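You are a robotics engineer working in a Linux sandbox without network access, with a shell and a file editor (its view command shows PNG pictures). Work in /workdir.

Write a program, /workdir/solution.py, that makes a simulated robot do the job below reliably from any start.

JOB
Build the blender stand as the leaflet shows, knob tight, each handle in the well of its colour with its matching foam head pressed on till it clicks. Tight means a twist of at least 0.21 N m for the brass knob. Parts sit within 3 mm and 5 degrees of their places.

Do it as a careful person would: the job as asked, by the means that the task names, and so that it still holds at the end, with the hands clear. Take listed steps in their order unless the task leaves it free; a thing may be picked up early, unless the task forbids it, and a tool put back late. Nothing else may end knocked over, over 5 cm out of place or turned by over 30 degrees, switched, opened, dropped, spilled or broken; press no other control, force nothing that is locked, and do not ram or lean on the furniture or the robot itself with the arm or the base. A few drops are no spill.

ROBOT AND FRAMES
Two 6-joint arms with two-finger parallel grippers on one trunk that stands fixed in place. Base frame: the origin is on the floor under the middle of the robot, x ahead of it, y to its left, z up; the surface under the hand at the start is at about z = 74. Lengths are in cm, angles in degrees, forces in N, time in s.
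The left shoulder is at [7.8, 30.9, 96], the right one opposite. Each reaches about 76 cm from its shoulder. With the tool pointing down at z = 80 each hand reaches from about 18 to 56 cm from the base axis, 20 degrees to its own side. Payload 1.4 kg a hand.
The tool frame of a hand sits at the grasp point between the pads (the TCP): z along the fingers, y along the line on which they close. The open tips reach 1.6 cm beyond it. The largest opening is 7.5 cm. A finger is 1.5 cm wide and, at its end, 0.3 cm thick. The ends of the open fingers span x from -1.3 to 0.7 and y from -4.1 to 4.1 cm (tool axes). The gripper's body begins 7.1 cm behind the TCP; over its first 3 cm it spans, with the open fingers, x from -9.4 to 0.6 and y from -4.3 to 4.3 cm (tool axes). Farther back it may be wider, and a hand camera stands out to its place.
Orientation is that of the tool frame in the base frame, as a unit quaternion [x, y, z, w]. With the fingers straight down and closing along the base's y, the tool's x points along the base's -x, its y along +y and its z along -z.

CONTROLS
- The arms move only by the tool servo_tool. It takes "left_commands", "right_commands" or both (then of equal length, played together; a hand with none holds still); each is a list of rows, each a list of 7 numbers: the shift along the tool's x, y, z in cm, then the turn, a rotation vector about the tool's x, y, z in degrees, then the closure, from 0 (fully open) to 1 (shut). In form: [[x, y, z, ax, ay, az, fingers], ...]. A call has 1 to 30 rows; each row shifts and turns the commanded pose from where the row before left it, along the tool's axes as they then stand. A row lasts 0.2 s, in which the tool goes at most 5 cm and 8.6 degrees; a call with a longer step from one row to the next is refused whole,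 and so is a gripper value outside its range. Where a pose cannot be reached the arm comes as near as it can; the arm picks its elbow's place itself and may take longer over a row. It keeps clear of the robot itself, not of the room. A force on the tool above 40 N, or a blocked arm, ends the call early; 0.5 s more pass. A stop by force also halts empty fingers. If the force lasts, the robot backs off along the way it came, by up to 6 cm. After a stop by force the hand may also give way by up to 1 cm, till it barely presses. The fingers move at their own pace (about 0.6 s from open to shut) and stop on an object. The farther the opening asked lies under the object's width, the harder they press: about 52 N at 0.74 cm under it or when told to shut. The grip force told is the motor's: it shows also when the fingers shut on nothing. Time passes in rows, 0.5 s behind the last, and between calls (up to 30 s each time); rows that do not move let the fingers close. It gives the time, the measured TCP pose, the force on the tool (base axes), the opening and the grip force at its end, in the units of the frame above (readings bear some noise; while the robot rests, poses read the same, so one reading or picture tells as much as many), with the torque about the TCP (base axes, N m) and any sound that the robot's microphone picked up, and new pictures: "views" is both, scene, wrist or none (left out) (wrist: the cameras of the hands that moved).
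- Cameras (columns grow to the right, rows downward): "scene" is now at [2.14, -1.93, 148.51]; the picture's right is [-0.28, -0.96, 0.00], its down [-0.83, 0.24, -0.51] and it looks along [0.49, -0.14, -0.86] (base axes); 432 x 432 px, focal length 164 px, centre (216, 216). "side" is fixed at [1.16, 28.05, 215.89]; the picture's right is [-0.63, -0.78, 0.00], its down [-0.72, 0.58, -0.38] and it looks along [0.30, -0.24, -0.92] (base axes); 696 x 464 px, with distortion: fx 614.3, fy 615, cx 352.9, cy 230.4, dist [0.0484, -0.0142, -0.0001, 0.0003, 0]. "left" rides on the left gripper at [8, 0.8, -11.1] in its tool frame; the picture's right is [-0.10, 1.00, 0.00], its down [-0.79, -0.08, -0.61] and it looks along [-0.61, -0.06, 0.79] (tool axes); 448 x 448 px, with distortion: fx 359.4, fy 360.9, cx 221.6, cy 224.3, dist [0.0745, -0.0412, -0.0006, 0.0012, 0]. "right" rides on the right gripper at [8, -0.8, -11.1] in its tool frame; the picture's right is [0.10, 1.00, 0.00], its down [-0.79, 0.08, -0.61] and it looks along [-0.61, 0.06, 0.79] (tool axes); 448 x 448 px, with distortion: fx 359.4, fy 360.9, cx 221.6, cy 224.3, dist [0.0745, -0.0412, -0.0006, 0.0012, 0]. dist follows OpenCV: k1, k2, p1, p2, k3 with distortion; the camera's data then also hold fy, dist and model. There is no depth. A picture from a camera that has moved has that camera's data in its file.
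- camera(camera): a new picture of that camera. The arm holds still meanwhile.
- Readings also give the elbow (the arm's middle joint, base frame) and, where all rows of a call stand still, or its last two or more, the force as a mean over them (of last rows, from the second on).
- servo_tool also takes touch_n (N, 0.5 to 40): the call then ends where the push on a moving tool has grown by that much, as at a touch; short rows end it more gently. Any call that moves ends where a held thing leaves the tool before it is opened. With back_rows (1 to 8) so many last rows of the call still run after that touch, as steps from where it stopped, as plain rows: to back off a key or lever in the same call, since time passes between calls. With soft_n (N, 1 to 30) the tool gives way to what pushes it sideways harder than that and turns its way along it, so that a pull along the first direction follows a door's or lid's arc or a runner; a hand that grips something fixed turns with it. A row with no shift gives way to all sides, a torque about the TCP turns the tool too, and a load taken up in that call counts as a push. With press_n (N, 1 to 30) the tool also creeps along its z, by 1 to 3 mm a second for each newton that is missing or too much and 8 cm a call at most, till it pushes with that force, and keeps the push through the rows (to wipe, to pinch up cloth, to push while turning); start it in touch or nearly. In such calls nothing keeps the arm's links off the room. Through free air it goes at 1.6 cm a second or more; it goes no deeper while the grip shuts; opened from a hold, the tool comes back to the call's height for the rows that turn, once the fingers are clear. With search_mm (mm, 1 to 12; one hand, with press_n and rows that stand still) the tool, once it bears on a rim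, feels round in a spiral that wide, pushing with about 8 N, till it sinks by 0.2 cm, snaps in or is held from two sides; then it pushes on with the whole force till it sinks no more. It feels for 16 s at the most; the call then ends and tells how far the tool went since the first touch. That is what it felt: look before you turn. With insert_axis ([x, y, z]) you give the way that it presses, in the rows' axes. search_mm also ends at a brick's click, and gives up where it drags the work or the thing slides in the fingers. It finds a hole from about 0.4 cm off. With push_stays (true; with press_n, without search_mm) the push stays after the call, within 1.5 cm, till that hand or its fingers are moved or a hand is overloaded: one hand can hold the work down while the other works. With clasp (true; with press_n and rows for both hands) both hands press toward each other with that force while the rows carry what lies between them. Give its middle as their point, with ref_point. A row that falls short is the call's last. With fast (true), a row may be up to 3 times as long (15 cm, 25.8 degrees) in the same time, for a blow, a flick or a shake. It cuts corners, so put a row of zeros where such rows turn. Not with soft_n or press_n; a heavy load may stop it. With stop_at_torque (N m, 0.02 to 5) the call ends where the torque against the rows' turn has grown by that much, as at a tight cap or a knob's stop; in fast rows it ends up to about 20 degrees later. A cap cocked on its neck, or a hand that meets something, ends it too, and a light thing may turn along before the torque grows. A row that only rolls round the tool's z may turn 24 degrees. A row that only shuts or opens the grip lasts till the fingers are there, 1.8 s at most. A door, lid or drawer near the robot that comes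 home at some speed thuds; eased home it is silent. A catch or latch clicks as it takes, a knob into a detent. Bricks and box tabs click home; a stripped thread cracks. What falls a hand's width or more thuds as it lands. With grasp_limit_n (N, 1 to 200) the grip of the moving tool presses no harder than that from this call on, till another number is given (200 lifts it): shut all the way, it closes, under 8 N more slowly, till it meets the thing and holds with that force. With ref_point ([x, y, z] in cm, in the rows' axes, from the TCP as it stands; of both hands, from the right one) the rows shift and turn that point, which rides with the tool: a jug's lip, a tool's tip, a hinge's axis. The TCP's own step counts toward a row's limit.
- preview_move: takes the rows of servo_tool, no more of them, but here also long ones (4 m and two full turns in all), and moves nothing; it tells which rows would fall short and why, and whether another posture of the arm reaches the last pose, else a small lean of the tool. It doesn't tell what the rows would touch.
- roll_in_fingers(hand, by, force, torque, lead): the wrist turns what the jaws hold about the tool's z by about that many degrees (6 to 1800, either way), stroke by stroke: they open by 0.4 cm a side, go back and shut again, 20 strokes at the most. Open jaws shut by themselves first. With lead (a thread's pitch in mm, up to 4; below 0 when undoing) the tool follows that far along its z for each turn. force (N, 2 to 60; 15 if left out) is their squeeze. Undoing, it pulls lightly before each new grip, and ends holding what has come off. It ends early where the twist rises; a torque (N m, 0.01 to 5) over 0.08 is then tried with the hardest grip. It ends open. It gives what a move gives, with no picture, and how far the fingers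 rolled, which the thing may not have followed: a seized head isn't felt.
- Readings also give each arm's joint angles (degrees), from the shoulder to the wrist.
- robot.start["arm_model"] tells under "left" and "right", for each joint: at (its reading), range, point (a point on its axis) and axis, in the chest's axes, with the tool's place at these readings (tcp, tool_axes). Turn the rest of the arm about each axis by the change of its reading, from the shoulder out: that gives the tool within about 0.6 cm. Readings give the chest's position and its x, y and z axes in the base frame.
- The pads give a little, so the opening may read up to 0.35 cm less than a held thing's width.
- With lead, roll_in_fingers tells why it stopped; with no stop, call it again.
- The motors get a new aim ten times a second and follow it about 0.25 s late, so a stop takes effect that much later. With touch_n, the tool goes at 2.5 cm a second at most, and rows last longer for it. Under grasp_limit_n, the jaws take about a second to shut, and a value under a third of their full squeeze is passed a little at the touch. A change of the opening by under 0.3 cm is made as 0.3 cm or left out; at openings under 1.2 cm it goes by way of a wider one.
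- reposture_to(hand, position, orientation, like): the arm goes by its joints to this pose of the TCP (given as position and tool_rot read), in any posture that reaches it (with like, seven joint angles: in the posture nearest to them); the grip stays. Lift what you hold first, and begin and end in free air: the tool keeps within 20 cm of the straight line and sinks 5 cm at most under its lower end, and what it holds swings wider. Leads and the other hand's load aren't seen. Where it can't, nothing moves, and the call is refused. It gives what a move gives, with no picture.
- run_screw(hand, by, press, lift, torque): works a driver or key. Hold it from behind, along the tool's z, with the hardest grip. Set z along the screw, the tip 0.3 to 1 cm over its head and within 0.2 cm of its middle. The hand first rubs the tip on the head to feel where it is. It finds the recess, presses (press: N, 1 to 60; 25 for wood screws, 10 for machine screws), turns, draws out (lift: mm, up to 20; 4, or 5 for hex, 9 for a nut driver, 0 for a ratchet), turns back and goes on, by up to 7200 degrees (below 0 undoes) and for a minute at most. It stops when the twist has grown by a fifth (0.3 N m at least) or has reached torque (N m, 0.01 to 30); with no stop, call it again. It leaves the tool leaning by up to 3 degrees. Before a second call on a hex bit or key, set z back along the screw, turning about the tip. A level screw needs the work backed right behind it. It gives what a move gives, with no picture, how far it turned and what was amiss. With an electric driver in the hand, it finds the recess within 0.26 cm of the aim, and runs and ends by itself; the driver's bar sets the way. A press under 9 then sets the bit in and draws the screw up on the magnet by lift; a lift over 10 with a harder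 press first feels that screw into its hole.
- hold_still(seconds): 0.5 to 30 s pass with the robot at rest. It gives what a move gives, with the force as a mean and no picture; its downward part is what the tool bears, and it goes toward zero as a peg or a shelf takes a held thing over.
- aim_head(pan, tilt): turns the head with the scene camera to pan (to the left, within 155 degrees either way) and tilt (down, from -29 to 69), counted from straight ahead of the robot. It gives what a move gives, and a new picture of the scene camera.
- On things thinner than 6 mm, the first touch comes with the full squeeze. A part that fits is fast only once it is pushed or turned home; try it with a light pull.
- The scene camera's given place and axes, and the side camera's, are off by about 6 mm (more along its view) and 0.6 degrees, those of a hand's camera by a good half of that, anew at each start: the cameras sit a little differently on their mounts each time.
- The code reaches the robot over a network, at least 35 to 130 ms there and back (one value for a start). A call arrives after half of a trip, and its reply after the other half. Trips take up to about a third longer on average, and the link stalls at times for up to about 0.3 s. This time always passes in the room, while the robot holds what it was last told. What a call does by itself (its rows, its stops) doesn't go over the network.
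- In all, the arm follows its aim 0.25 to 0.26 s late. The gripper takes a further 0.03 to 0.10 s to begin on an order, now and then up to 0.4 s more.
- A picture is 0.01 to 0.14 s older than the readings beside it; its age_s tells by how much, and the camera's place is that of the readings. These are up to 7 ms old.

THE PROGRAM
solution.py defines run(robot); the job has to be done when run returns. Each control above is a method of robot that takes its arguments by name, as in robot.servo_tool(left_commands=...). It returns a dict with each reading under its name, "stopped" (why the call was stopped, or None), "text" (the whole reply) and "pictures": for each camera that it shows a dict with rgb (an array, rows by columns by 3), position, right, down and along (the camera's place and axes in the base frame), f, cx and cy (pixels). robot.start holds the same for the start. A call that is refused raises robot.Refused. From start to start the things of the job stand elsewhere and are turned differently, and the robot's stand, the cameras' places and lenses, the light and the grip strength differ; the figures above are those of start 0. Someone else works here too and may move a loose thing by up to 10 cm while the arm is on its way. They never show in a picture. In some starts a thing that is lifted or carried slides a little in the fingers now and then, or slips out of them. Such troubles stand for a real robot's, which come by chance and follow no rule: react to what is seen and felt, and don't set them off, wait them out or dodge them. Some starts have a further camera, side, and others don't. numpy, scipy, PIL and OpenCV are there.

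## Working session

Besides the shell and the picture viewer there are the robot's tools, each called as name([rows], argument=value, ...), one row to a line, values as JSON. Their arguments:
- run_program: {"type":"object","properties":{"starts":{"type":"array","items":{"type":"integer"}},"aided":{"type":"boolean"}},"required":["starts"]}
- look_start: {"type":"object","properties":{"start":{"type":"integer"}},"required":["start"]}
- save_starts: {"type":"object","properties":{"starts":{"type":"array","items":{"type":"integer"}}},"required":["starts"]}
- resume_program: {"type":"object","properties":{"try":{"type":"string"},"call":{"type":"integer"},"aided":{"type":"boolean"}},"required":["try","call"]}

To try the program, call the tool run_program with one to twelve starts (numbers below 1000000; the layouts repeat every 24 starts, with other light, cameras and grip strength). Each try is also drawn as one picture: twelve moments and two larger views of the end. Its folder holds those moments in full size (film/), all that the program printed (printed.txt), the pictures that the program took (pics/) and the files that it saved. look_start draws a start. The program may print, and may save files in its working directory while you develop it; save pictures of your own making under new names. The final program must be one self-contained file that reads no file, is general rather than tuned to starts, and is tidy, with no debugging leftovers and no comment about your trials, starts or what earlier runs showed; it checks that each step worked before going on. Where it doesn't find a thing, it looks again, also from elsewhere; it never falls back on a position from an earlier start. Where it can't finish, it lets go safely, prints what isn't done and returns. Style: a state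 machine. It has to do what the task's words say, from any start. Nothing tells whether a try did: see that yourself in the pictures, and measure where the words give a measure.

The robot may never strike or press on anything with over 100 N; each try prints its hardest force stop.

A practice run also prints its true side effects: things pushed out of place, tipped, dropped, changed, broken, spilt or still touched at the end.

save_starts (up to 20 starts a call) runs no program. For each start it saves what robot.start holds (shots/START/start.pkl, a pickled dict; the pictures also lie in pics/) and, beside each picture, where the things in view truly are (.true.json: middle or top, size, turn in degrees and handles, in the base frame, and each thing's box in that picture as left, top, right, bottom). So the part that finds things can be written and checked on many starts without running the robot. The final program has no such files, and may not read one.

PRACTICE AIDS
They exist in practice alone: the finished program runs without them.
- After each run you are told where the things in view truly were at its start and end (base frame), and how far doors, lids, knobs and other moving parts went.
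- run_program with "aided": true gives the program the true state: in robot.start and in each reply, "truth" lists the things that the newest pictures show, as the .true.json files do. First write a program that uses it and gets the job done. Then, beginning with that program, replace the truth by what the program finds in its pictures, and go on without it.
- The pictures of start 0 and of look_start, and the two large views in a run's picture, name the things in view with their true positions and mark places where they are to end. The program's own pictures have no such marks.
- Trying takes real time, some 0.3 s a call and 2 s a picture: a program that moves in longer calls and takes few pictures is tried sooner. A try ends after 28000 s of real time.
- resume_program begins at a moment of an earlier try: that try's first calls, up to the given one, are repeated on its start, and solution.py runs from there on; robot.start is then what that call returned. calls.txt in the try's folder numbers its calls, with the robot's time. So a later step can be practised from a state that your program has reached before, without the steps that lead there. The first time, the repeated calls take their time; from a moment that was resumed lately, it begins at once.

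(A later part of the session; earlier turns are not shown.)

```bash
cd /workdir && cat src/d_hand.py src/e_parts.py src/f_bench.py
```

```text
# ---------------------------------------------------------------------------------------------- the hand

OPEN = 7.5
PAD = 1.1 * Z  # the point between the pads by which parts are held
PAD_TO_RAIL = 6.7
FINGER_SECTIONS = ((1.6, -0.55, 0.3), (-1.05, -2.9, 1.0), (-3.2, -4.9, 1.9), (-4.7, -9.8, 3.0), (-6.0, -9.8, 3.0))
FINGERS = {side: Shape([Piece([(x, side * y, z) for z, heel, thick in sections for x in (heel, 0.65) for y in (0, thick)])
                        for sections in (FINGER_SECTIONS[:3], FINGER_SECTIONS[2:])]) for side in (1, -1)}
RAIL = Shape([block((-9.4, -4.5, -8.0), (0.65, 4.5, -5.6))])
BACK_OF_HAND = Shape([block((-7.4, -3, -20), (-1.4, 3, -8)), block((-1.4, -1, -11.6), (7, 1, -10.6)),
                      block((6.4, -2, -12.7), (9.6, 2, -9.5))])
FINGER_BALLS = np.array([(x, y, z, r) for z, y, r, xs in (
    (1.4, 0.2, 0.25, (-0.4, 0.45)), (0.3, 0.35, 0.38, (-1.4, -0.5, 0.3)), (-1.0, 0.55, 0.55, (-2.4, -1.2, 0.1)),
    (-2.6, 0.95, 0.9, (-3.7, -2.0, -0.3)), (-4.8, 1.5, 1.35, (-8.6, -6.6, -4.6, -2.6, -0.6))) for x in xs])
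HAND_BALLS = np.array([(x, y, -7.0, 1.3) for x in (-8.4, -5.8, -3.2, -0.6) for y in (-3.3, -1.1, 1.1, 3.3)]
                      + [(-4.4, 0, z, 3.1) for z in (-11, -14.5, -18)] + [(x, 0, -11.1, 0.8) for x in (0.5, 2.5, 4.5)]
                      + [(8, y, -11.1, 1.7) for y in (-0.8, 0.8)])


def hand_shapes(tool, gap, whole=True):
    """The shapes of a hand with their poses; its own camera sees only the front part."""
    fingers = [(shape, tool @ pose(side * gap / 2 * Y)) for side, shape in FINGERS.items()]
    return fingers + [(RAIL, tool)] + [(BACK_OF_HAND, tool)] * whole


def hand_balls(gap):
    """Balls (x, y, z, radius) that fill the hand, in its tool frame."""
    finger = FINGER_BALLS + [0, gap / 2, 0, 0]
    return np.vstack([finger, finger * [1, -1, 1, 1], HAND_BALLS])


# ---------------------------------------------------------------------------------------------- the parts

STEPS = ("spacer", "disc", "sleeve", "knob", "handle", "head")
WELL_RING, WELL_DEPTH, POST_TOP, STUD_TOP, COLLAR_TOP = 6.2, 0.6, 9.85, 10.95, 7.7


def well(colour):
    return about(Z, 45 * COLOURS.index(colour)) @ X * WELL_RING


def petal(colour):
    """The edge of a well's coloured field, where it is clear of the plate's rim."""
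    edge = math.degrees(math.asin(0.3 / 1.74))
    inner, outer = np.linspace(90 + edge, 270 - edge, 8), np.array([-90 - edge, -78, -56, 56, 78, 90 + edge])
    outward = about(Z, np.r_[inner, outer, 90 + edge, -90 - edge]) @ X
    points = (np.r_[[WELL_RING] * 8, [7.94] * 6, 7.07, 7.07][:, None] * X
              + np.r_[[1.2] * 8, [1.5] * 6, 1.35, 1.35][:, None] * outward)
    spin = about(Z, heading(well(colour)))
    return Curve(points @ spin.T, outward @ spin.T, Z, colour, 0.9)


def bore(height, facing):
    """The mouth of a square bore."""
    outward = np.repeat(ring(-1.0, 0.0, 4), 6, 0)
    along = np.tile(np.linspace(-0.38, 0.38, 6), 4)[:, None] * np.cross(Z, outward)
    return Curve(height * Z - 0.52 * outward + along, outward, facing * Z, "bright", 0.9)


def handle_shape(colour):
    return Shape([lathed([(0.55, 0), (0.68, 0.15), (0.68, 5.5)], colour),
                  lathed([(0.68, 5.5), (1.26, 6.3), (1.26, 7.58), (1.16, 7.7)], colour),
                  lathed([(0.38, 7.7), (0.38, 8.5)], None, 12)], sheen=0.35)


def head_shape(colour):
    dome = [(1.4, 0.5), (1.4, 0.95), (1.31, 1.35), (1.1, 1.73), (0.78, 2.04), (0.38, 2.24), (0.01, 2.3)]
    return Shape([lathed(dome, colour, 24), lathed([(1.44, 0), (1.44, 0.5)])])


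PLATE = Shape([lathed([(9.5, -1.8), (9.5, 0)])],
              [petal(c) for c in COLOURS] + [circle(0.75, 0, c, 10, well(c), hole=True) for c in COLOURS]
              + [circle(9.5, 0, "bright", 80)])
FIELDS = {c: Shape([Piece(np.vstack([petal(c).points, petal(c).points - 0.1 * Z, unit(well(c)) * 9.5]))]) for c in COLOURS}
POST = Shape([Piece([(x * half, y * half, z) for half, z in ((0.5, 0), (0.5, POST_TOP - 0.35), (0.35, POST_TOP))
                     for x in (-1, 1) for y in (-1, 1)], "white"),
              lathed([(0.25, POST_TOP), (0.25, STUD_TOP)], "white", 12)])
SPACER = Shape([lathed([(1.4, 0), (1.4, 3.4)], "wood")], [bore(3.4, 1), bore(0, -1)])
SLEEVE = Shape([lathed([(1.1, 0), (1.1, 4.0)], "white")], [bore(4.0, 1), bore(0, -1)])
KNOB = Shape([lathed([(1.48, 0.4), (1.48, 1.55), (1.2, 2.0)], "brass"), lathed([(1.0, 0), (1.0, 0.4)])],
             [circle(1.2, 2.0, "brass", 48, contrast=0)])
DISC = Shape([lathed([(7.5, 0), (7.5, 0.6)], "wood", 72), lathed([(1.6, 0.6), (1.6, 2.4)], "wood")],
             [bore(2.4, 1)] + [circle(0.75, 0.6, "bright", 14, well(c), hole=True) for c in COLOURS])


def petals_seen(view, plate):
    """The camera's pose mended so that the coloured fields near the plate's rough pose fall on the plate."""
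    spots, pixels = [], []
    for colour in COLOURS:
        spot = apply(plate, unit(well(colour)) * 7.65)
        guess = view.project(spot)
        size = np.linalg.norm(view.project(spot + view.pose[:3, 0]) - guess)
        _, _, stats, middles = cv2.connectedComponentsWithStats((view.mask(colour) > 0.5).astype(np.uint8))
        misses = np.linalg.norm(middles[1:] - guess, axis=1) + 1e3 * (stats[1:, 4] < size ** 2)
        if len(misses) and misses.min() < 2 * size:
            spots.append(unit(well(colour)) * 7.65)
            pixels.append(middles[1 + misses.argmin()])
    if len(spots) < 4:
        return plate

    def misses(step):
        return np.r_[(view.project(apply(nudged(plate, step), spots)) - pixels).ravel() / 2, step / [2, 2, 2, 4, 4, 6]]

    return nudged(plate, least_squares(misses, np.zeros(6), loss="cauchy").x)


class Part:
    """A loose part, round about its z axis.

    Its profile runs from the middle of its foot to that of its top: radius, height, and whether the stretch up to
    there is of its material. It is taken at the height grip, and may be set down by lean from upright. Its seat is
    given in the plate's frame; from entry above that it may touch its mates, the things it goes onto.
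    """

    def __init__(self, name, material, shape, profile, grip, lean, seat, entry, mates, square=False):
        self.name, self.material, self.shape, self.profile = name, material, shape, np.array(profile, float)
        self.grip, self.lean, self.seat, self.entry, self.mates, self.square = grip, lean, seat, entry, mates, square
        self.kind = name.split()[-1]
        self.step = STEPS.index(self.kind)
        self.radius, self.height = self.profile[:, :2].max(0)
        self.width = 2 * self.radius_at(grip)
        self.pose, self.last_seen, self.seated, self.keyed = None, None, False, not square
        stations = []
        for low, high in zip(self.profile, self.profile[1:]):
            side = (high - low)[:2]
            count = math.ceil(np.linalg.norm(side) / max(1.3, self.radius / 2))
            for share in (np.arange(count) + 0.5) / count:
                r, z = low[:2] + side * share
                stations.append((r, z, *unit([side[1], -side[0]]), r * np.linalg.norm(side) / count, high[2]))
        self.stations = np.array(stations)

    @property
    def middle(self):
        return apply(self.pose, self.height / 2 * Z)

    @property
    def outline(self):
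        """Its shape without what depends on its spin."""
        return Shape(self.shape.pieces) if self.square else self.shape

    @property
    def known_shape(self):
        return self.shape if self.keyed else self.outline

    @property
    def reversible(self):
        return self.name in ("spacer", "sleeve")

    @property
    def fastens(self):
        """Whether it can't simply be lifted off again."""
        return self.kind in ("knob", "head")

    def lose(self):
        """It is no longer where it was."""
        if self.pose is not None:
            self.pose, self.last_seen = None, self.middle

    def fills(self, gap):
        """Whether fingers that are shut to a gap may be holding it."""
        return self.width - (1.5 if self.kind == "head" else 0.8) < gap < self.width + 0.4

    def radius_at(self, height):
        return np.interp(height, self.profile[1:-1, 1], self.profile[1:-1, 0])

    def depth(self, axes):
        """How far its lowest point lies under the middle of its foot when its axis points that way."""
        rise = np.asarray(axes)[..., 2:]
        return (self.profile[:, 0] * np.sqrt(np.maximum(1 - rise ** 2, 0)) - self.profile[:, 1] * rise).max(-1)

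    def stances(self):
        """Its pose, and the same end for end if that makes no odds."""
        return [self.pose] + [self.pose @ pose(self.height * Z, about(X, 180))] * self.reversible

    def drop(self, dip):
        """How far above its seat the post's tip stops a hand whose fingers dip so much (their z in the base frame)."""
        above = STUD_TOP + 0.5 - self.seat[2] - self.grip - (PAD_TO_RAIL / np.maximum(-dip, 0.1))
        return np.maximum(above, 0) * self.square

    def balls(self, place):
        """Balls (x, y, z, radius) that cover it."""
        if self.name == "disc":
            balls = np.insert(np.vstack([ring(6.5, 0.3, 24), ring(4, 0.3, 12), [[0, 0, 1]]]), 3, 1.2, axis=1)
        else:
            heights = np.linspace(0.7, self.height - 0.7, math.ceil(self.height))
            balls = np.c_[heights[:, None] * Z, self.radius_at(heights)]
        return np.c_[apply(place, balls[:, :3]), balls[:, 3]]


def tube(radius, height):
    return [(0, 0, 0), (0.58, 0, 0), (radius, 0, 1), (radius, height, 1), (0.58, height, 1), (0, height, 0)]


def all_parts():
    """The loose parts, in the leaflet's order."""
    disc = [(0, 0, 1), (7.5, 0, 1), (7.5, 0.6, 1), (1.6, 0.601, 1), (1.6, 2.4, 1), (0, 2.4, 1)]
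    knob = [(0, 0, 1), (1.48, 0, 1), (1.48, 1.95, 1), (0, 1.95, 1)]
    handle = [(0, 0, 1), (0.68, 0, 1), (0.68, 5.5, 1), (1.25, 6.3, 1), (1.25, 7.7, 1), (0.4, 7.7, 1), (0, 8.5, 0)]
    head = [(0, 0, 0), (1.44, 0, 0), (1.42, 0.5, 0), (1.38, 1.1, 1), (1.1, 1.73, 1), (0.55, 2.18, 1), (0, 2.3, 1)]
    parts = [Part("spacer", "wood", SPACER, tube(1.4, 3.4), 2.3, 15, 0 * Z, STUD_TOP, ("post",), True),
             Part("disc", "wood", DISC, disc, 1.85, 0, 3.4 * Z, STUD_TOP - 3.4, ("post",), True),
             Part("sleeve", "white", SLEEVE, tube(1.1, 4.0), 2.6, 10, 5.8 * Z, STUD_TOP - 5.8, ("post",), True),
             Part("knob", "brass", KNOB, knob, 1.1, 25, 9.8 * Z, STUD_TOP - 9.8, ("post", "sleeve"))]
    parts += [Part(f"{c} handle", c, handle_shape(c), handle, 6.9, 0, well(c) - WELL_DEPTH * Z, 4 + WELL_DEPTH, ())
              for c in COLOURS]
    parts += [Part(f"{c} head", c, head_shape(c), head, 0.9, 25, well(c) + (COLLAR_TOP - WELL_DEPTH) * Z, 0.8,
                   (f"{c} handle",)) for c in COLOURS]
    return {part.name: part for part in parts}


# ---------------------------------------------------------------------------------------------- the bench

MAP_LOW, MAP_HIGH, MAP_STEP = np.array([-30.0, -56.0]), np.array([30.0, 56.0]), 0.4
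RACK_TOP, CLOTH_TOP, UNKNOWN_TOP = 77.0, 79.0, 86.0


def layers(views, points, kind):
    """A mask at some points as each picture has it, and whether that picture shows them."""
    pixels = [view.project(points) for view in views]
    return (np.array([sample(view.mask(kind), p) for view, p in zip(views, pixels)]),
            np.array([sample(view.free, p) > 0.99 for view, p in zip(views, pixels)]))


def agreed(views, points, kind):
    values, shown = layers(views, points, kind)
    return (values * shown).sum(0) / (shown.sum(0) + 0.2)


class Bench:
    """What stands on the table. Its maps lie in the plate's frame."""

    def __init__(self, plate):
        self.plate, self.parts = plate, all_parts()
        self.mat = np.array([[-22.0, -34.0], [12.0, 34.0]])
        self.leaflet = plate @ pose([13, 0, TABLE_TOP - PLATE_TOP], about(Y, 28))
        self.clutter, self.racks = [(UNKNOWN_TOP, np.zeros(self.level(0).shape[:2]))], []

    def seat(self, part):
        return self.plate @ pose(part.seat)

    def level(self, height):
        return apply(self.plate, level_grid(MAP_LOW, MAP_HIGH, height - self.plate[2, 3], MAP_STEP))

    def local(self, points):
        return apply(inverse(self.plate), points)

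    def within_mat(self, points):
        """How far inside the mat's edge points lie."""
        p = self.local(points)[..., :2]
        return np.minimum(p - self.mat[0], self.mat[1] - p).min(-1)

    def floor(self, points, reach=0.0):
        """The height of what is under some points, or within a reach of them: the stand, the mat or the table."""
        out = np.linalg.norm(self.local(points)[..., :2], axis=-1) - reach
        return np.select([(out < 7.5) & self.parts["disc"].seated, out < 9.5, self.within_mat(points) > -reach],
                         [DISC_TOP, PLATE_TOP, MAT_TOP], TABLE_TOP)

    def over_seat(self, part, place):
        """Whether a part at a pose stands in or on its seat, though maybe not all the way down."""
        miss = apply(inverse(self.seat(part)), apply(place, part.height / 2 * Z))
        return np.hypot(*miss[:2]) < 0.7 and slope_of(place) < 15 and miss[2] > 0

    def find_mat(self, views):
        light = ramp(agreed(views, self.level(MAT_TOP), "bright"), 0.3, 0.55)
        middle = np.rint(-MAP_LOW / MAP_STEP).astype(int)
        self.mat = np.zeros((2, 2))
        for axis, band in enumerate((light[:, middle[1] - 65:middle[1] + 65].T, light[middle[0] - 40:middle[0] + 25])):
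            rise = np.convolve(np.median(band, 0), [1, 1, 0, -1, -1], "same")[3:-3]
            places = MAP_LOW[axis] + MAP_STEP * (np.arange(len(rise)) + 3)
            self.mat[:, axis] = places[(rise * (places < -10.5)).argmin()], places[(rise * (places > 10.5)).argmax()]

    def find_leaflet(self, views):
        """The leaning sheet behind the mat is the plane on which the pictures agree about its drawings."""
        across, up = np.meshgrid(np.arange(-36, 36, 0.4), np.arange(1, 17, 0.4))
        sheet = np.stack([0 * up, across, up], -1)

        def place(x):
            return self.plate @ pose([x[0], 0, TABLE_TOP - self.plate[2, 3]], about(Z, x[2]) @ about(Y, x[1]))

        def discord(x):
            values, shown = layers(views, apply(place(x), sheet[:, 50:-50]), "drawing")
            mean = (values * shown).sum(0) / np.maximum(shown.sum(0), 1)
            return ((values - mean) ** 2 * shown).sum() / max((values ** 2 * shown).sum(), 1e-6)

        x = min(([self.mat[1, 0] + gap, 28, yaw] for gap in range(1, 12) for yaw in (-8, 0, 8)), key=discord)
        x = minimize(discord, x, method="Nelder-Mead",
                     options={"initial_simplex": x + np.r_[np.zeros((1, 3)), np.diag([0.6, 3, 3])], "xatol": 0.1}).x
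        drawn = (agreed(views, apply(place(x), sheet), "drawing") > 0.4).sum(0)
        spread = np.cumsum(drawn) / max(drawn.sum(), 1)
        ends = across[0, np.searchsorted(spread, [0.03, 0.97]).clip(0, len(spread) - 1)]
        self.leaflet = place(x) @ pose(ends.mean() * Y)

    def find_clutter(self, views):
        """The racks and the cloth: wide patches of wood or colour that belong to no part."""
        self.clutter, self.racks = [], []
        for top, level, kind, gaps, size in ((RACK_TOP, RACK_TOP - 0.3, "wood", 7, (3, 21)),
                                             (CLOTH_TOP, 76.5, "drawing", 3, (13, 13))):
            points = self.level(level)
            taken = (agreed(views, points, kind) > 0.6) & (np.linalg.norm(self.local(points)[..., :2], axis=-1) > 10.5)
            taken &= (self.within_mat(points) > 0) == (kind == "wood")
            taken &= (self.local(points)[..., 0] > self.mat[0, 0]) & (self.to_leaflet(points) > 1)
            for x, y, radius, _ in self.columns():
                taken &= np.hypot(points[..., 0] - x, points[..., 1] - y) > radius + 0.8
            taken = cv2.morphologyEx(taken.astype(np.uint8), cv2.MORPH_CLOSE, np.ones((gaps, gaps), np.uint8))
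            taken = cv2.morphologyEx(taken, cv2.MORPH_OPEN, np.ones(size, np.uint8))
            self.clutter.append((top, cv2.distanceTransform(1 - taken, cv2.DIST_L2, 5) * MAP_STEP - 0.4))
            for contour in cv2.findContours(taken, cv2.RETR_EXTERNAL, cv2.CHAIN_APPROX_SIMPLE)[0] if kind == "wood" else ():
                corners = cv2.boxPoints(cv2.minAreaRect(contour))[:, ::-1] * MAP_STEP + MAP_LOW
                solid = [(x, y, z - PLATE_TOP) for x, y in corners for z in (MAT_TOP, RACK_TOP)]
                self.racks.append((Shape([Piece(solid)]), self.plate))

    def oddness(self, view):
        """How much each pixel is colourless, and yet unlike the mat or the table that should be seen there."""
        pixels = np.indices(view.size[::-1] // 4)[::-1].reshape(2, -1).T * 4 + 1.5
        inward = self.within_mat(view.on_level(pixels, MAT_TOP)).reshape(view.size[::-1] // 4)
        inward = cv2.resize(inward, view.value.shape[::-1])
        value = cv2.morphologyEx(view.value, cv2.MORPH_CLOSE, np.ones((3, 3), np.uint8))
        odd = np.zeros_like(value)
        for region in (inward > 0.4, inward < -0.8):
            region = region & (view.free > 0)
            if region.any():
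                usual = cv2.medianBlur(np.where(region, value, np.median(value[region])).clip(1, 255).astype(np.uint8), 51)
                odd += region * ramp(abs(np.log((value + 50) / (usual + 50.0))), 0.05, 0.25)
        return odd * ramp(view.saturation * view.value, 35, 20)

    def to_leaflet(self, points):
        p = apply(inverse(self.leaflet), points)
        outside = np.stack([-p[..., 0], abs(p[..., 1]) - 22, p[..., 2] - 31], -1)
        return np.linalg.norm(np.maximum(outside, 0), axis=-1) + np.minimum(outside.max(-1), 0)

    def columns(self, skip=()):
        """Upright columns (x, y, radius, top) that cover the stand and the parts."""
        x, y, z = self.plate[:3, 3]
        out = [(x, y, 9.5, z)] + [(x, y, 0.7, z + 9.9), (x, y, 0.3, z + 11)] * ("post" not in skip)
        for part in self.parts.values():
            if part.pose is None or part.name in skip:
                continue
            slope = math.sqrt(max(1 - part.pose[2, 2] ** 2, 0))
            if part.name == "disc":
                rings = [(7.5, 0.6), (1.6, 2.4)]
            elif slope * part.height < 0.7:
                rings = [(part.radius, part.height if part.pose[2, 2] > 0 else 0)]
            else:
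                rings = [(part.radius_at(h), h) for h in np.linspace(0.4, part.height - 0.6, math.ceil(part.height))]
            for radius, height in rings:
                x, y, z = apply(part.pose, height * Z)
                out.append((x, y, radius, z + radius * slope))
        return np.array(out)

    def clearance(self, centres, radii, skip=(), floor=True):
        """For each set of balls the least room they have from everything on the table, seen from above."""
        room = self.to_leaflet(centres)
        if floor:
            room = np.minimum(room, centres[..., 2] + 0.5 - np.where(self.within_mat(centres) > -0.5, MAT_TOP, TABLE_TOP))
        cells = np.clip((self.local(centres)[..., :2] - MAP_LOW) / MAP_STEP + 0.5, 0, (MAP_HIGH - MAP_LOW) / MAP_STEP - 1)
        things = [(field[cells[..., 0].astype(int), cells[..., 1].astype(int)], top) for top, field in self.clutter]
        low, high = centres.reshape(-1, 3).min(0) - 7, centres.reshape(-1, 3).max(0) + 7
        things += [(np.hypot(centres[..., 0] - x, centres[..., 1] - y) - radius, top)
                   for x, y, radius, top in self.columns(skip)
                   if top > low[2] and low[0] - radius < x < high[0] + radius and low[1] - radius < y < high[1] + radius]
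        for aside, top in things:
            room = np.minimum(room, from_edge(aside, centres[..., 2] - top))
        return (room - radii).min(-1)

    def hiders(self, skip=()):
        return [(POST, self.plate)] * ("post" not in skip) + [(PLATE, self.plate)] + self.racks + [
            (part.shape, part.pose) for part in self.parts.values() if part.pose is not None and part.name not in skip]
```

```bash
cd /workdir && cat src/g_find.py src/g_measure.py
```

```text
# ---------------------------------------------------------------------------------------------- finding the parts

SURE = 0.72  # a likeness that leaves no doubt


def dot(a, b):
    return (a * b).sum(-1, keepdims=True)


def rim_of(part, feet, axes, sight, side):
    """Points round the outline of a part at each of many poses, and the outward directions there."""
    angles = np.radians(np.arange(15, 360, 30))[:, None]
    outward = np.cos(angles) * side + np.sin(angles) * np.cross(sight, side)
    radial = unit(outward - dot(outward, axes) * axes)
    corner = (dot(outward, axes) * part.profile[:, 1] + dot(outward, radial) * part.profile[:, 0]).argmax(-1)
    rim = feet + axes * part.profile[corner, 1:2] + radial * part.profile[corner, :1]
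    walls = part.stations[(part.stations[:, 2] > 0.9) & (part.stations[:, 0] > part.radius / 3)]
    for sign in (1, -1):
        rim = np.concatenate([rim, feet + axes * walls[:, 1:2] + sign * side * walls[:, :1]], 1)
        outward = np.concatenate([outward, sign * side + 0 * walls[:, :1]], 1)
    return rim, outward


def likeness_in(view, part, feet, axes):
    """How well a picture shows a part at each of many poses, and how much of it is in view there.

    A coloured part has to fill its outline and no more. The white one is told by its edges and its shading.
    """
    feet, axes, white = feet[:, None], axes[:, None], part.material == "white"
    sight = unit(feet + axes * part.height / 2 - view.eye)
    side = unit(np.cross(axes, sight) + 1e-6)
    rim, outward = rim_of(part, feet, axes, sight, side)
    gap = 0.2 if white else 0.25 + part.radius / 30
    outside = view.project(rim + gap * outward)
    shown = sample(view.free, outside)
    count = 12 if white else 6
    r, z, across, along, area, coloured = np.repeat(part.stations, count, 0).T[..., None]
    angles = np.tile(np.arange(0.5, count) * 2 * np.pi / count, len(part.stations))[:, None]
    radial = np.cos(angles) * side + np.sin(angles) * np.cross(axes, side)
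    normals, pixels = radial * across + axes * along, view.project(feet + axes * z + radial * r * (1 if white else 0.85))
    weight = (np.maximum(-dot(normals, sight), 0) * area)[..., 0] * sample(view.free, pixels)

    def mean(values, weights=weight):
        return (values * weights).sum(1) / (weights.sum(1) + 1e-6)

    mask = view.mask(part.material)
    if white:
        step = np.log((sample(view.value, view.project(rim - gap * outward)) + 20) / (sample(view.value, outside) + 20))
        seen, lit = sample(view.value, pixels), (0.6 + 0.4 * normals[..., 2]) * coloured[:, 0]
        bright, seen, lit = mean(seen), seen - mean(seen)[:, None], lit - mean(lit)[:, None]
        shading = mean(seen * lit) / np.sqrt((mean(seen ** 2) + (0.08 * bright) ** 2) * mean(lit ** 2) + 1e-6)
        score = (0.6 * shading + 0.5 * mean(np.tanh(abs(step) / 0.15), shown)) * mean(sample(mask, pixels))
        return score * ramp(bright, 50, 80), shown.mean(1)
    seen = sample(mask, pixels)
    behind_wood = sample(view.mask("wood"), pixels) * (1 - seen) * (part.kind == "handle")
    body = mean(1 - abs(seen - coloured[:, 0]), weight * (1 - 0.75 * behind_wood)) * ramp(mean(seen), 0, 0.2)
    return body * (1 - mean(sample(mask, outside), shown)), shown.mean(1)


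def likeness(views, part, feet, axes):
    """The same over several pictures; a near one counts more."""
    total, weights = 0, 1e-3
    for view in views:
        score, shown = likeness_in(view, part, feet, axes)
        weight = ramp(shown, 0.4, 1) * 30 / np.linalg.norm(feet - view.eye, axis=1)
        total, weights = total + score * weight, weights + weight
    return total / (weights + 0.12)


def on_bore(view, part, place):
    """A part's pose shifted onto the mouth of its bore in a picture, and how dark that is against all of its rim."""
    height = part.height * (apply(inverse(place), view.eye)[2] > 0)
    shifts = level_grid((-0.5, -0.5), (0.51, 0.51), 0, 0.05).reshape(-1, 1, 3)
    light = np.array([sample(view.mask("bright"), view.project(apply(place, ring(radius, height, 16) + shifts)))
                      for radius in (0.3, 0.5, 0.72, 0.9)])
    best = (light[2:] - light[:2]).sum((0, 2)).argmax()
    return place @ pose(shifts[best, 0]), 1 - light[0, best].mean() / (np.sort(light[2:, best].max(0))[1] + 1e-6)


def bore_seen(views, part, place):
    """Whether the mouth of a part's bore shows, if any of some pictures looks into it."""
    middle = apply(place, part.height / 2 * Z)
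    darks = [on_bore(view, part, place)[1] for view in views if abs(unit(view.eye - middle) @ place[:3, 2]) > 0.5]
    log("  bore", darks)  # dev
    return max(darks, default=1) > 0.15


def best_views(views, point, count):
    """The nearest pictures that show a point."""
    showing = [view for view in views if sample(view.free, view.project(point[None])) > 0.99]
    return sorted(showing, key=lambda view: np.linalg.norm(view.eye - point))[:count]


def seeds(bench, views, part, near=None):
    """Spots where the pictures agree on a part's material, just above the table or at its top if it stands."""
    spots = []
    for height in (0.9, part.height - 0.8) if part.height > 3 else (0.9,):
        points = bench.level(0)
        points[..., 2] = np.maximum(bench.floor(points), MAT_TOP) + height
        allowed = (bench.local(points)[..., 0] > bench.mat[0, 0] - 5) & (bench.to_leaflet(points) > -0.5)
        if near is not None:
            allowed &= np.linalg.norm(points[..., :2] - near[:2], axis=-1) < 14
        field = agreed(views, points, "odd" if part.material == "white" else part.material)
        size = max(0.5, part.radius / 2) / MAP_STEP
        field = (cv2.GaussianBlur(field, (0, 0), size) - 0.8 * cv2.GaussianBlur(field, (0, 0), 3.5 * size)) * allowed
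        peaks = (field >= cv2.dilate(field, np.ones((7, 7)))) & (field > 0.04)
        spots += list(points[peaks][np.argsort(-field[peaks])[:12 if part.material in ("white", "wood") else 6]])
    return spots


def rest(bench, part, middles, axes):
    """The feet of a part that rests on what is under given middles."""
    feet = middles - axes * part.height / 2
    feet[:, 2] = bench.floor(middles) + part.depth(axes)
    return feet


def polish(bench, views, part, foot, axis, spread):
    """A random search near a pose: spread gives its steps along the table, upward, and of the axis."""
    rng = np.random.default_rng(0)
    middle = foot + axis * part.height / 2
    for scale in (1, 0.7, 0.45, 0.3):
        noise = rng.normal(size=(120, 6)) * np.array(spread)[[0, 0, 1, 2, 2, 2]] * scale
        noise[0] = 0
        middles, axes = middle + noise[:, :3], unit(axis + noise[:, 3:])
        feet = middles - axes * part.height / 2
        feet[:, 2] = np.maximum(feet[:, 2], bench.floor(middles, -1.5) + part.depth(axes) - 0.15)
        feet[:, 2] = np.minimum(feet[:, 2], bench.floor(middles, 1.5) + part.depth(axes) + 0.15)
        scores = likeness(views, part, feet, axes)
        best = scores.argmax()
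        middle, axis = feet[best] + axes[best] * part.height / 2, axes[best]
    return scores[best], feet[best], axis


def search_at(bench, views, part, seed, slopes):
    """The likeliest pose of a part through a spot, with its axis at one of some slopes from upright."""
    views = best_views(views, seed, 5)
    axes = np.vstack([about(Z, np.arange(0, 360, 20 if 0 < slope < 180 else 360)) @ about(Y, slope) @ Z
                      for slope in slopes])
    offsets = level_grid((-0.8, -0.8), (0.9, 0.9), 0, 0.4 if len(axes) < 5 else 0.8).reshape(-1, 3)
    slides = np.arange(-3, 3.1, 1.5) if part.height > 6 and len(axes) > 5 else np.zeros(1)
    a, o, s = np.indices((len(axes), len(offsets), len(slides))).reshape(3, -1)
    feet = rest(bench, part, seed + offsets[o] + axes[a] * slides[s, None], axes[a])
    scores = likeness(views, part, feet, axes[a]) + np.zeros(len(a))
    best = scores.argmax()
    if scores[best] < 0.25:
        return scores[best], feet[best], axes[a[best]]
    return polish(bench, views, part, feet[best], axes[a[best]], (0.3, 0.25, 0.15 * (len(axes) > 1)))


def slopes_of(part):
    """The slopes from upright at which a part may come to rest."""
    return [] if part.name == "disc" else [45, 90] if part.reversible or part.height > 6 else [45, 90, 135, 180]


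def search(bench, views, part, near=None):
    """The likeliest poses of a part in some pictures, as (score, pose), the best first."""
    def weighed(found, doubt):
        _, foot, axis = found
        place, middle = pose(foot, swing(Z, axis)), foot + axis * part.height / 2
        score = np.sum(likeness(best_views(views, middle, 6), part, foot[None], axis[None]))
        room = bench.clearance(middle[None, None], min(part.radius, 0.6), (part.name,), False)
        return score - doubt - 0.3 * (room[0] < -0.3), place

    spots = seeds(bench, views, part, near)
    found = [weighed(search_at(bench, views, part, seed, [0]), 0) for seed in spots]
    if slopes_of(part) and max([score for score, _ in found] + [0]) < SURE:
        found += [weighed(search_at(bench, views, part, seed, slopes_of(part)), 0.04) for seed in spots
                  if seed[2] < bench.floor(seed) + 2]
    return sorted(found, key=lambda option: -option[0])


def unexplained(bench, views, part):
    """The pictures without the other things that might hide a part or pass for it."""
    others = [(other.shape, other.pose) for other in bench.parts.values() if other is not part
                            and other.pose is not None and part.material in (other.material, "white")]
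    if part.material != "white":
        field = [(FIELDS[part.material], bench.plate)] if part.material in FIELDS and not bench.parts["disc"].seated else []
        return [view.without(others + field) for view in views]
    views = [view.without(others + bench.racks + [(PLATE, bench.plate), (POST, bench.plate)]) for view in views]
    for view in views:
        view.masks["odd"] = bench.oddness(view)
    return views


def take_stock(bench, views):
    """Maps the table and finds all parts on it: first the tall ones and those that leave no doubt."""
    bench.find_mat(views)
    bench.find_leaflet(views)
    bench.clutter = []
    parts = sorted(bench.parts.values(), key=lambda part: (part.name == "sleeve", -max(part.height, 2 * part.radius)))
    for least in (SURE, 0.2):
        for part in parts:
            if part.pose is None:
                found = search(bench, unexplained(bench, views, part), part)
                if found and found[0][0] > least:
                    part.pose = found[0][1]
                    log("found", part.name, found[0][0], part.middle, slope_of(part.pose))  # dev
            if part.name in ("disc", "spacer"):
                bench.find_clutter(views)


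# ---------------------------------------------------------------------------------------------- measuring

def sights_of(bench, views, part):
    return [(view, view.hands + bench.hiders((part.name,))) for view in views]


def darkness(view, place, radii, height, order):
    """The pattern of dark spots that repeats so often round an axis: its phase is order times their angle."""
    points = np.array([ring(radius, height, 96) for radius in radii])
    pixels = view.project(apply(place, points))
    shown = sample(view.free, pixels) > 0.99
    values = sample(view.mask("bright"), pixels)
    values = (values[shown].mean() - values) * shown if shown.any() else 0 * values
    return (values * np.exp(1j * order * np.arctan2(points[..., 1], points[..., 0]))).mean()


def keyed(part, place, views):
    """An upright part's pose spun so that its x axis is square to its bore."""
    def pattern(radii, height, order):
        return sum(darkness(view, on_bore(view, part, place)[0], radii, height, order) * view.pose[2, 2] ** 4 for view in views)

    spin = math.degrees(np.angle(-pattern((0.56, 0.6, 0.64), part.height, 4))) / 4
    if part.name == "disc":
        spin += wrap(math.degrees(np.angle(pattern((6.0, 6.2, 6.4), 0.6, 8))) / 8 - spin, 45)
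    return place @ pose(rotation=about(Z, spin))


def measure(bench, views, part, rough):
    """Fits a loose part to close pictures from its rough pose."""
    sights, shape, place = sights_of(bench, views, part), part.outline, rough
    for spans in ((8, 5, 3), (3, 2)):
        pivot = nudged(place, np.r_[part.height / 2 * Z, 0, 0, 0])
        place = (found := fit(sights, shape, place, pivot, [0.4, 0.4, 0.4, 12, 12, 0.01], spans, 1.0)).pose
    if part.reversible and place[2, 2] < 0:
        place = place @ pose(part.height * Z, about(X, 180))
    floor = bench.floor(place[:3, 3])
    if slope_of(place) < (2 if part.name == "disc" else 9) and abs(place[2, 3] - floor) < 0.35:
        upright = pose(np.r_[apply(place, part.height / 2 * Z)[:2], floor])
        standing = fit(sights, shape, upright, upright, [0.3, 0.3, 0.03, 0.05, 0.05, 0.01], (3, 2), 1.0)
        if standing.count > 0.9 * found.count:
            place, found = standing.pose, standing
    if part.square and slope_of(place) < 25:
        place = keyed(part, place, views)
        place = fit(sights, part.shape, place, place, [0.05, 0.05, 0.03, 0.1, 0.1, 4], (2.5, 2), 1.0).pose
    return found._replace(pose=place)


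def anchor(bench, view, target, extra=()):
    """Mends a camera's pose so that the stand is seen where it is; gives the pixels that it may still be off."""
    stand = PLATE + POST
    for part in bench.parts.values():
        if part.seated and part.square:
            stand += part.shape.placed(inverse(bench.plate) @ part.pose)
    others = [(part.shape, part.pose) for part in bench.parts.values()
              if part.pose is not None and not (part.seated and part.square)]
    found = fit([(view, view.hands + others + list(extra))], stand, bench.plate, pose(target),
                [0.12, 0.12, 0.12, 0.3, 0.3, 0.3], (5, 3, 2))
    if found.share < 0.3 or found.count < 15:
        return 4.0
    view.pose = bench.plate @ inverse(found.pose) @ view.pose
    return 0.1


def measure_held(bench, arm, views, sigma, slack=0.05):
    """Notes how a part lies in a hand; sigma is along the tool's axes, at the pads."""
    part, held = arm.load
    sights, pads = sights_of(bench, views, part), arm.tool @ pose(PAD)
    found = fit(sights, part.known_shape, arm.tool @ held, pads, sigma, (10, 6, 3, 2), slack)
    if found.share < 0.7:
        x, z, tilt = (a.ravel() for a in np.meshgrid(np.arange(-1.6, 1.7, 0.4), np.arange(-1.6, 1.7, 0.4), np.arange(-40, 41, 8)))
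        slid = pads @ pose(np.c_[x, 0 * x, z], about(Y, tilt)) @ pose(-PAD) @ held
        scores = likeness(views, part, slid[:, :3, 3], slid[:, :3, 2]) - 0.03 * np.hypot(np.hypot(x, z), tilt / 20)
        for start in slid[np.argsort(-scores)[:2]]:
            other = fit(sights, part.known_shape, start, pads, [0.3, 0.15, 0.3, 2, 8, 2], (10, 6, 3, 2), slack)
            log("  slid?", step_to(arm.tool @ held, other.pose), other.share, other.count, "was", found.share, found.count)  # dev
            if other.count > 1.15 * found.count:
                found = other
    if found.share < 0.4:
        show("held", views, part.shape, found.pose)  # dev
        raise Trouble(f"the {part.name} isn't in the hand as it should be")
    arm.load = Load(part, inverse(arm.tool) @ found.pose)
    return found


def confirm(bench, views, slack, part):
    """Whether anchored pictures show a part in its seat."""
    loose = 0.15 if part.kind in ("handle", "head") else 0.03
    found = fit(sights_of(bench, views, part), part.shape, part.pose, pose(apply(part.pose, part.grip * Z)),
                [loose, loose, 0.3, 10 * loose, 10 * loose, 2], (8, 5, 3, 2), slack)
    miss = apply(found.pose, part.height / 2 * Z) - apply(bench.seat(part), part.height / 2 * Z)
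    log("check", part.name, miss, "slope", slope_of(found.pose), "yaw", wrap(heading(found.pose[:3, 0]) - heading(bench.plate[:3, 0]), 90), "share", found.share, found.count, "sz", found.spread[2, 2] ** 0.5, slack)  # dev
    show("check", views, part.shape, found.pose)  # dev
    if found.share < 0.45 or found.spread[2, 2] > 0.06 ** 2:
        return False
    if LAX and abs(miss[2]) < 0.35 and np.linalg.norm(miss) < 0.6: miss = 0 * miss  # dev
    if abs(miss[2]) > 0.2 or np.linalg.norm(miss) > 0.35 or slope_of(found.pose) > 5:
        return False
    part.pose = found.pose if part.kind in ("disc", "handle", "head") else part.pose
    return True
```

```bash
cd /workdir && cat src/h_arm.py
```

```text
# ---------------------------------------------------------------------------------------------- the arms

PLAY = np.array([0.04, 0.25, 0.1, 0.5, 0.42, 0.5])  # how far friction keeps each joint behind its aim
STIFFNESS = np.array([400, 400, 400, 20, 20, 20])  # N m per radian
LIGHT_GRIP, FULL_GRIP = 15, 200
Load = namedtuple("Load", "part pose")  # a part in a hand, with its pose in the tool's frame


class Trouble(Exception):
    """A step did not work."""


class Stopped(Trouble):
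    """The robot ended a move early."""


class Arm:
    """One arm: what it is told, what it reads, and what the calibration adds to its readings."""

    def __init__(self, hand, start):
        self.hand, self.kinematics = hand, Kinematics(hand, start["arm_model"][hand])
        self.offsets, self.sag, self.gain = np.zeros(6), np.zeros(6), np.ones(3)
        self.closure, self.load = 0.0, None
        self.note(start)
        self.forget_aim()
        self.told_mount = inverse(self.kinematics.forward(self.read)) @ View(start["pictures"][hand]).pose
        self.mount = self.told_mount

    def note(self, reply):
        def reading(name):
            return np.array(reply[f"{self.hand}_{name}"], float)

        self.read = self.kinematics.sharpened(self.kinematics.from_reading(reading("joint angles")), reading("position"),
                                              Rotation.from_quat(reading("tool_rot")).as_matrix())
        self.gap = float(reading("finger_gap"))
        self.force = reading("mean force" if f"{self.hand}_mean force" in reply else "wrist_force")
        self.torque = reading("ft_torque")

    def forget_aim(self):
        """The robot aims at where it is."""
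        self.aim, self.wanted, self.lead = self.read, self.read, np.zeros(6)

    def aims_for(self, angles):
        """What to aim at for the joints to come to some angles, one set after the other."""
        aims = []
        for wanted in angles - self.offsets + self.sag:
            self.lead, self.wanted = np.clip(self.lead + 2 * (wanted - self.wanted), -PLAY, PLAY), wanted
            aims.append(wanted + self.lead)
        return aims

    @property
    def angles(self):
        return self.read + self.offsets

    @property
    def tool(self):
        return self.kinematics.forward(self.angles)

    def shapes(self, whole=True):
        return hand_shapes(self.tool, self.gap, whole)

    def links(self, angles):
        """The middles of balls, 5 cm in radius, that cover the arm from its elbow to its wrist."""
        elbow, bend, wrist = np.moveaxis(self.kinematics.chain(angles)[1][..., 2:5, :], -2, 0)
        return np.stack([elbow + (bend - elbow) * share for share in np.linspace(0, 1, 6)] + [wrist], -2)

    def own_room(self, angles, balls):
        """The room that balls in the tool's frame and the wrist have from the robot's front bar and the shoulder."""
        tools, joints, _ = self.kinematics.chain(angles)
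        x, y, z = np.moveaxis(np.concatenate([apply(tools, balls[:, :3]), joints[..., 3:5, :]], -2), -1, 0)
        post = np.hypot(x - self.kinematics.root[0], y - self.kinematics.root[1])
        room = np.minimum(from_edge(x - 16.5, z - 85.5), from_edge(post - 7, z - 100)) - np.r_[balls[:, 3], 2.2, 2.2]
        return np.minimum(room.min(-1), (angles[..., 1] + 45) / 3)

    def balls(self):
        """Balls that cover the hand and its load, in the tool's frame."""
        balls = hand_balls(self.gap)
        return balls if self.load is None else np.vstack([balls, self.load.part.balls(self.load.pose)])

    def line(self, start, goal):
        """Joint angles along a straight line of the tool, and their least margin."""
        step = step_to(start, goal)
        count = math.ceil(max(np.linalg.norm(step[:3]) / 1.5, np.linalg.norm(step[3:]) / 4, 1))
        shares = np.arange(count + 1)[:, None] / count
        angles, margins = self.kinematics.solve(start @ pose(shares * step[:3], turn(shares * step[3:])))
        return angles, margins.min()

    def spread(self, knots, shift, angle):
        """Joint angles along a way through knots, so that the tool goes in even steps of at most that size."""
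        shares = np.linspace(0, len(knots) - 1, 8 * len(knots) + 24)
        dense = np.transpose([np.interp(shares, np.arange(len(knots)), joint) for joint in np.transpose(knots)])
        tools = self.kinematics.forward(dense)
        steps = inverse(tools[:-1]) @ tools[1:]
        way = np.cumsum(np.r_[0, np.maximum(np.linalg.norm(steps[:, :3, 3], axis=1) / shift,
                                            np.linalg.norm(turn_of(steps[:, :3, :3]), axis=1) / angle) + 1e-9])
        stops = np.linspace(0, way[-1], math.ceil(way[-1]) + 1)
        return np.transpose([np.interp(stops, way, joint) for joint in dense.T])

    def push(self, force):
        """How far the aim has to lie beyond the joints for the pads to push straight down with a force."""
        levers = np.degrees(self.kinematics.slopes(self.angles, PAD)[1][2]) / 100
        return np.degrees(-force * levers / STIFFNESS)

    def learn(self, goal, tip, share):
        """Allows for a share of what the tool misses of a pose. The big joints make up for a wrist that sticks."""
        change = self.kinematics.solve(goal)[0] - self.angles
        change[3:] -= np.clip(change[3:], -0.15, 0.15)
        tool, slopes = self.kinematics.slopes(self.angles + change, tip)
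        change[:3] += np.linalg.solve(slopes[:3, :3], apply(goal, tip) - apply(tool, tip))
        self.sag = self.sag + share * np.clip(change, -2, 2)


def rows_between(a, b):
    """Steps from one pose to another that are short enough for a row each."""
    step = step_to(a, b)
    count = math.ceil(max(np.linalg.norm(step[:3]) / 4.5, np.linalg.norm(step[3:]) / 8, 1))
    poses = [nudged(a, step * k / count) for k in range(count + 1)]
    return [step_to(start, end) for start, end in zip(poses, poses[1:])]


class Rig:
    """The robot's two arms and their cameras."""

    def __init__(self, robot):
        self.robot, self.arms = robot, [Arm(hand, robot.start) for hand in HANDS]
        self.said = ""

    def other(self, arm):
        return self.arms[1 - self.arms.index(arm)]

    def call(self, **arguments):
        try:
            reply = self.robot.servo_tool(**arguments)
        except self.robot.Refused as refusal:
            raise Trouble(f"a move was refused ({refusal})") from refusal
        for arm in self.arms:
            arm.note(reply)
        self.said += reply["text"]
        return reply

    def play(self, arm, aims, rest=2, **options):
        """Takes an arm's aim through some joint angles, a row for each, and rests there for some rows."""
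        poses = arm.kinematics.forward([arm.aim, *aims] + [aims[-1]] * rest)
        rows = [[*map(float, step), arm.closure] for a, b in zip(poses, poses[1:]) for step in rows_between(a, b)]
        for first in range(0, len(rows), 30):
            reply = self.call(**{f"{arm.hand}_commands": rows[first:first + 30]}, **options)
            if reply["stopped"]:
                arm.forget_aim()
                raise Stopped(f"the {arm.hand} arm was stopped ({reply['stopped']})")
            if "out of reach" in reply["text"]:
                arm.forget_aim()
                raise Trouble(f"the {arm.hand} arm fell short")
        arm.aim = aims[-1]

    def follow(self, arm, knots, pace=3.0, rest=2):
        """Moves through free air along knots of joint angles, at so many cm a row."""
        self.play(arm, arm.aims_for(arm.spread([arm.angles, *knots], pace, min(2.3 * pace, 6.5))[1:]), rest)
        if rest > 1:
            arm.learn(arm.kinematics.forward(knots[-1]), PAD, 0.6)

    def straight(self, arm, goal, pace=1.5, rest=2):
        angles, margin = arm.line(arm.tool, goal)
        if margin < -1:
            raise Trouble(f"the {arm.hand} arm can't follow a straight line")
        self.follow(arm, angles[1:], pace, rest)

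    def steer(self, arm, goal, tip=PAD, learn=0.3):
        """One short step to a pose. A share of what the tip misses of it is allowed for in the next."""
        aim, = arm.aims_for(arm.kinematics.solve(goal)[0][None])
        self.play(arm, arm.spread([arm.aim, aim], 0.6, 3)[1:])
        arm.learn(goal, tip, learn)

    def grip(self, arm, opening, force=FULL_GRIP, rows=3):
        arm.closure = float(np.clip(1 - opening / OPEN, 0, 1))
        self.play(arm, [arm.aim], rows, grasp_limit_n=force)

    def pictures(self, *arms):
        rows = {f"{arm.hand}_commands": [[0, 0, 0, 0, 0, 0, arm.closure]] for arm in arms}
        pictures = self.call(views="wrist", **rows)["pictures"]
        return [pictures[arm.hand] for arm in arms]

    def look(self, *arms):
        """What some hands' cameras see now, with what the hands themselves hide."""
        views = []
        for arm, picture in zip(arms, self.pictures(*arms)):
            views.append(View(picture, arm.gain))
            views[-1].pose = arm.tool @ arm.mount
        for arm, view in zip(arms, views):
            view.hands = arm.shapes(False) + self.other(arm).shapes()
            view.cover(view.hands)
        return views


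# ---------------------------------------------------------------------------------------------- calibration

Shot = namedtuple("Shot", "arm read gap picture")


def sight_plate(shot, rough):
    """The camera's pose as seen from the plate in one picture and the weights of its six errors, or None."""
    view = View(shot.picture)
    plate, score = spot_plate(view, rough[:2, 3] - 7, rough[:2, 3] + 7)
    if score < 3.5:
        return None
    plate = petals_seen(view, plate)
    hand = hand_shapes(shot.arm.kinematics.forward(shot.read), shot.gap, False)
    found = fit([(view, [(POST, plate)] + hand)], PLATE, plate, plate, [2, 2, 2, 5, 5, 5])
    if found.share < 0.6 or found.count < 120:
        return None
    seen, lever = inverse(found.pose) @ view.pose, np.eye(6)
    lever[:3, 3:] = np.radians(np.cross(np.eye(3), seen[:3, 3]))
    spread = found.spread + lever @ np.diag(np.repeat([0.05, 0.12], 3) ** 2) @ lever.T
    return seen, np.linalg.inv(np.linalg.cholesky(spread))


def calibrate(arms, sightings, rough):
    """Sets the joints' offsets and the cameras' mounts so that all sightings agree on the plate's pose; gives that."""
    start = np.r_[rough[:3, 3], heading(rough[:3, 0]), np.zeros(24)]
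    sigma = np.r_[5, 5, 0.05, 10, np.tile([2] * 6 + [0.25] * 3 + [0.3] * 3, 2)]

    def misses(x):
        back, errors, out = inverse(pose(x[:3], about(Z, x[3]))), x[4:].reshape(2, 2, 6), [(x - start) / sigma]
        for shot, seen, weights in sightings:
            offsets, slip = errors[arms.index(shot.arm)]
            camera = shot.arm.kinematics.forward(shot.read + offsets) @ nudged(shot.arm.told_mount, slip)
            out.append(weights @ step_to(pose(), back @ camera @ inverse(seen)))
        return np.concatenate(out)

    x = least_squares(misses, least_squares(misses, start).x, loss="soft_l1", f_scale=2.5).x
    plate = pose(x[:3], about(Z, x[3]))
    for arm, (offsets, slip) in zip(arms, x[4:].reshape(2, 2, 6)):
        arm.offsets, arm.mount = offsets, nudged(arm.told_mount, slip)
        views = [view_of(shot) for shot, _, _ in sightings if shot.arm is arm]
        whites = [sample(view.rgb, pixels)[sample(view.free, pixels) > 0.99]
                  for view in views for pixels in [view.project(apply(plate, ring(3.5, 0, 24)))]]
        arm.gain = arm.gain * 200 / np.median(np.vstack(whites), 0)
    return plate


def view_of(shot):
    view, tool = View(shot.picture, shot.arm.gain), shot.arm.kinematics.forward(shot.read + shot.arm.offsets)
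    view.pose, view.hands = tool @ shot.arm.mount, hand_shapes(tool, shot.gap, False)
    view.cover(view.hands)
    return view
```

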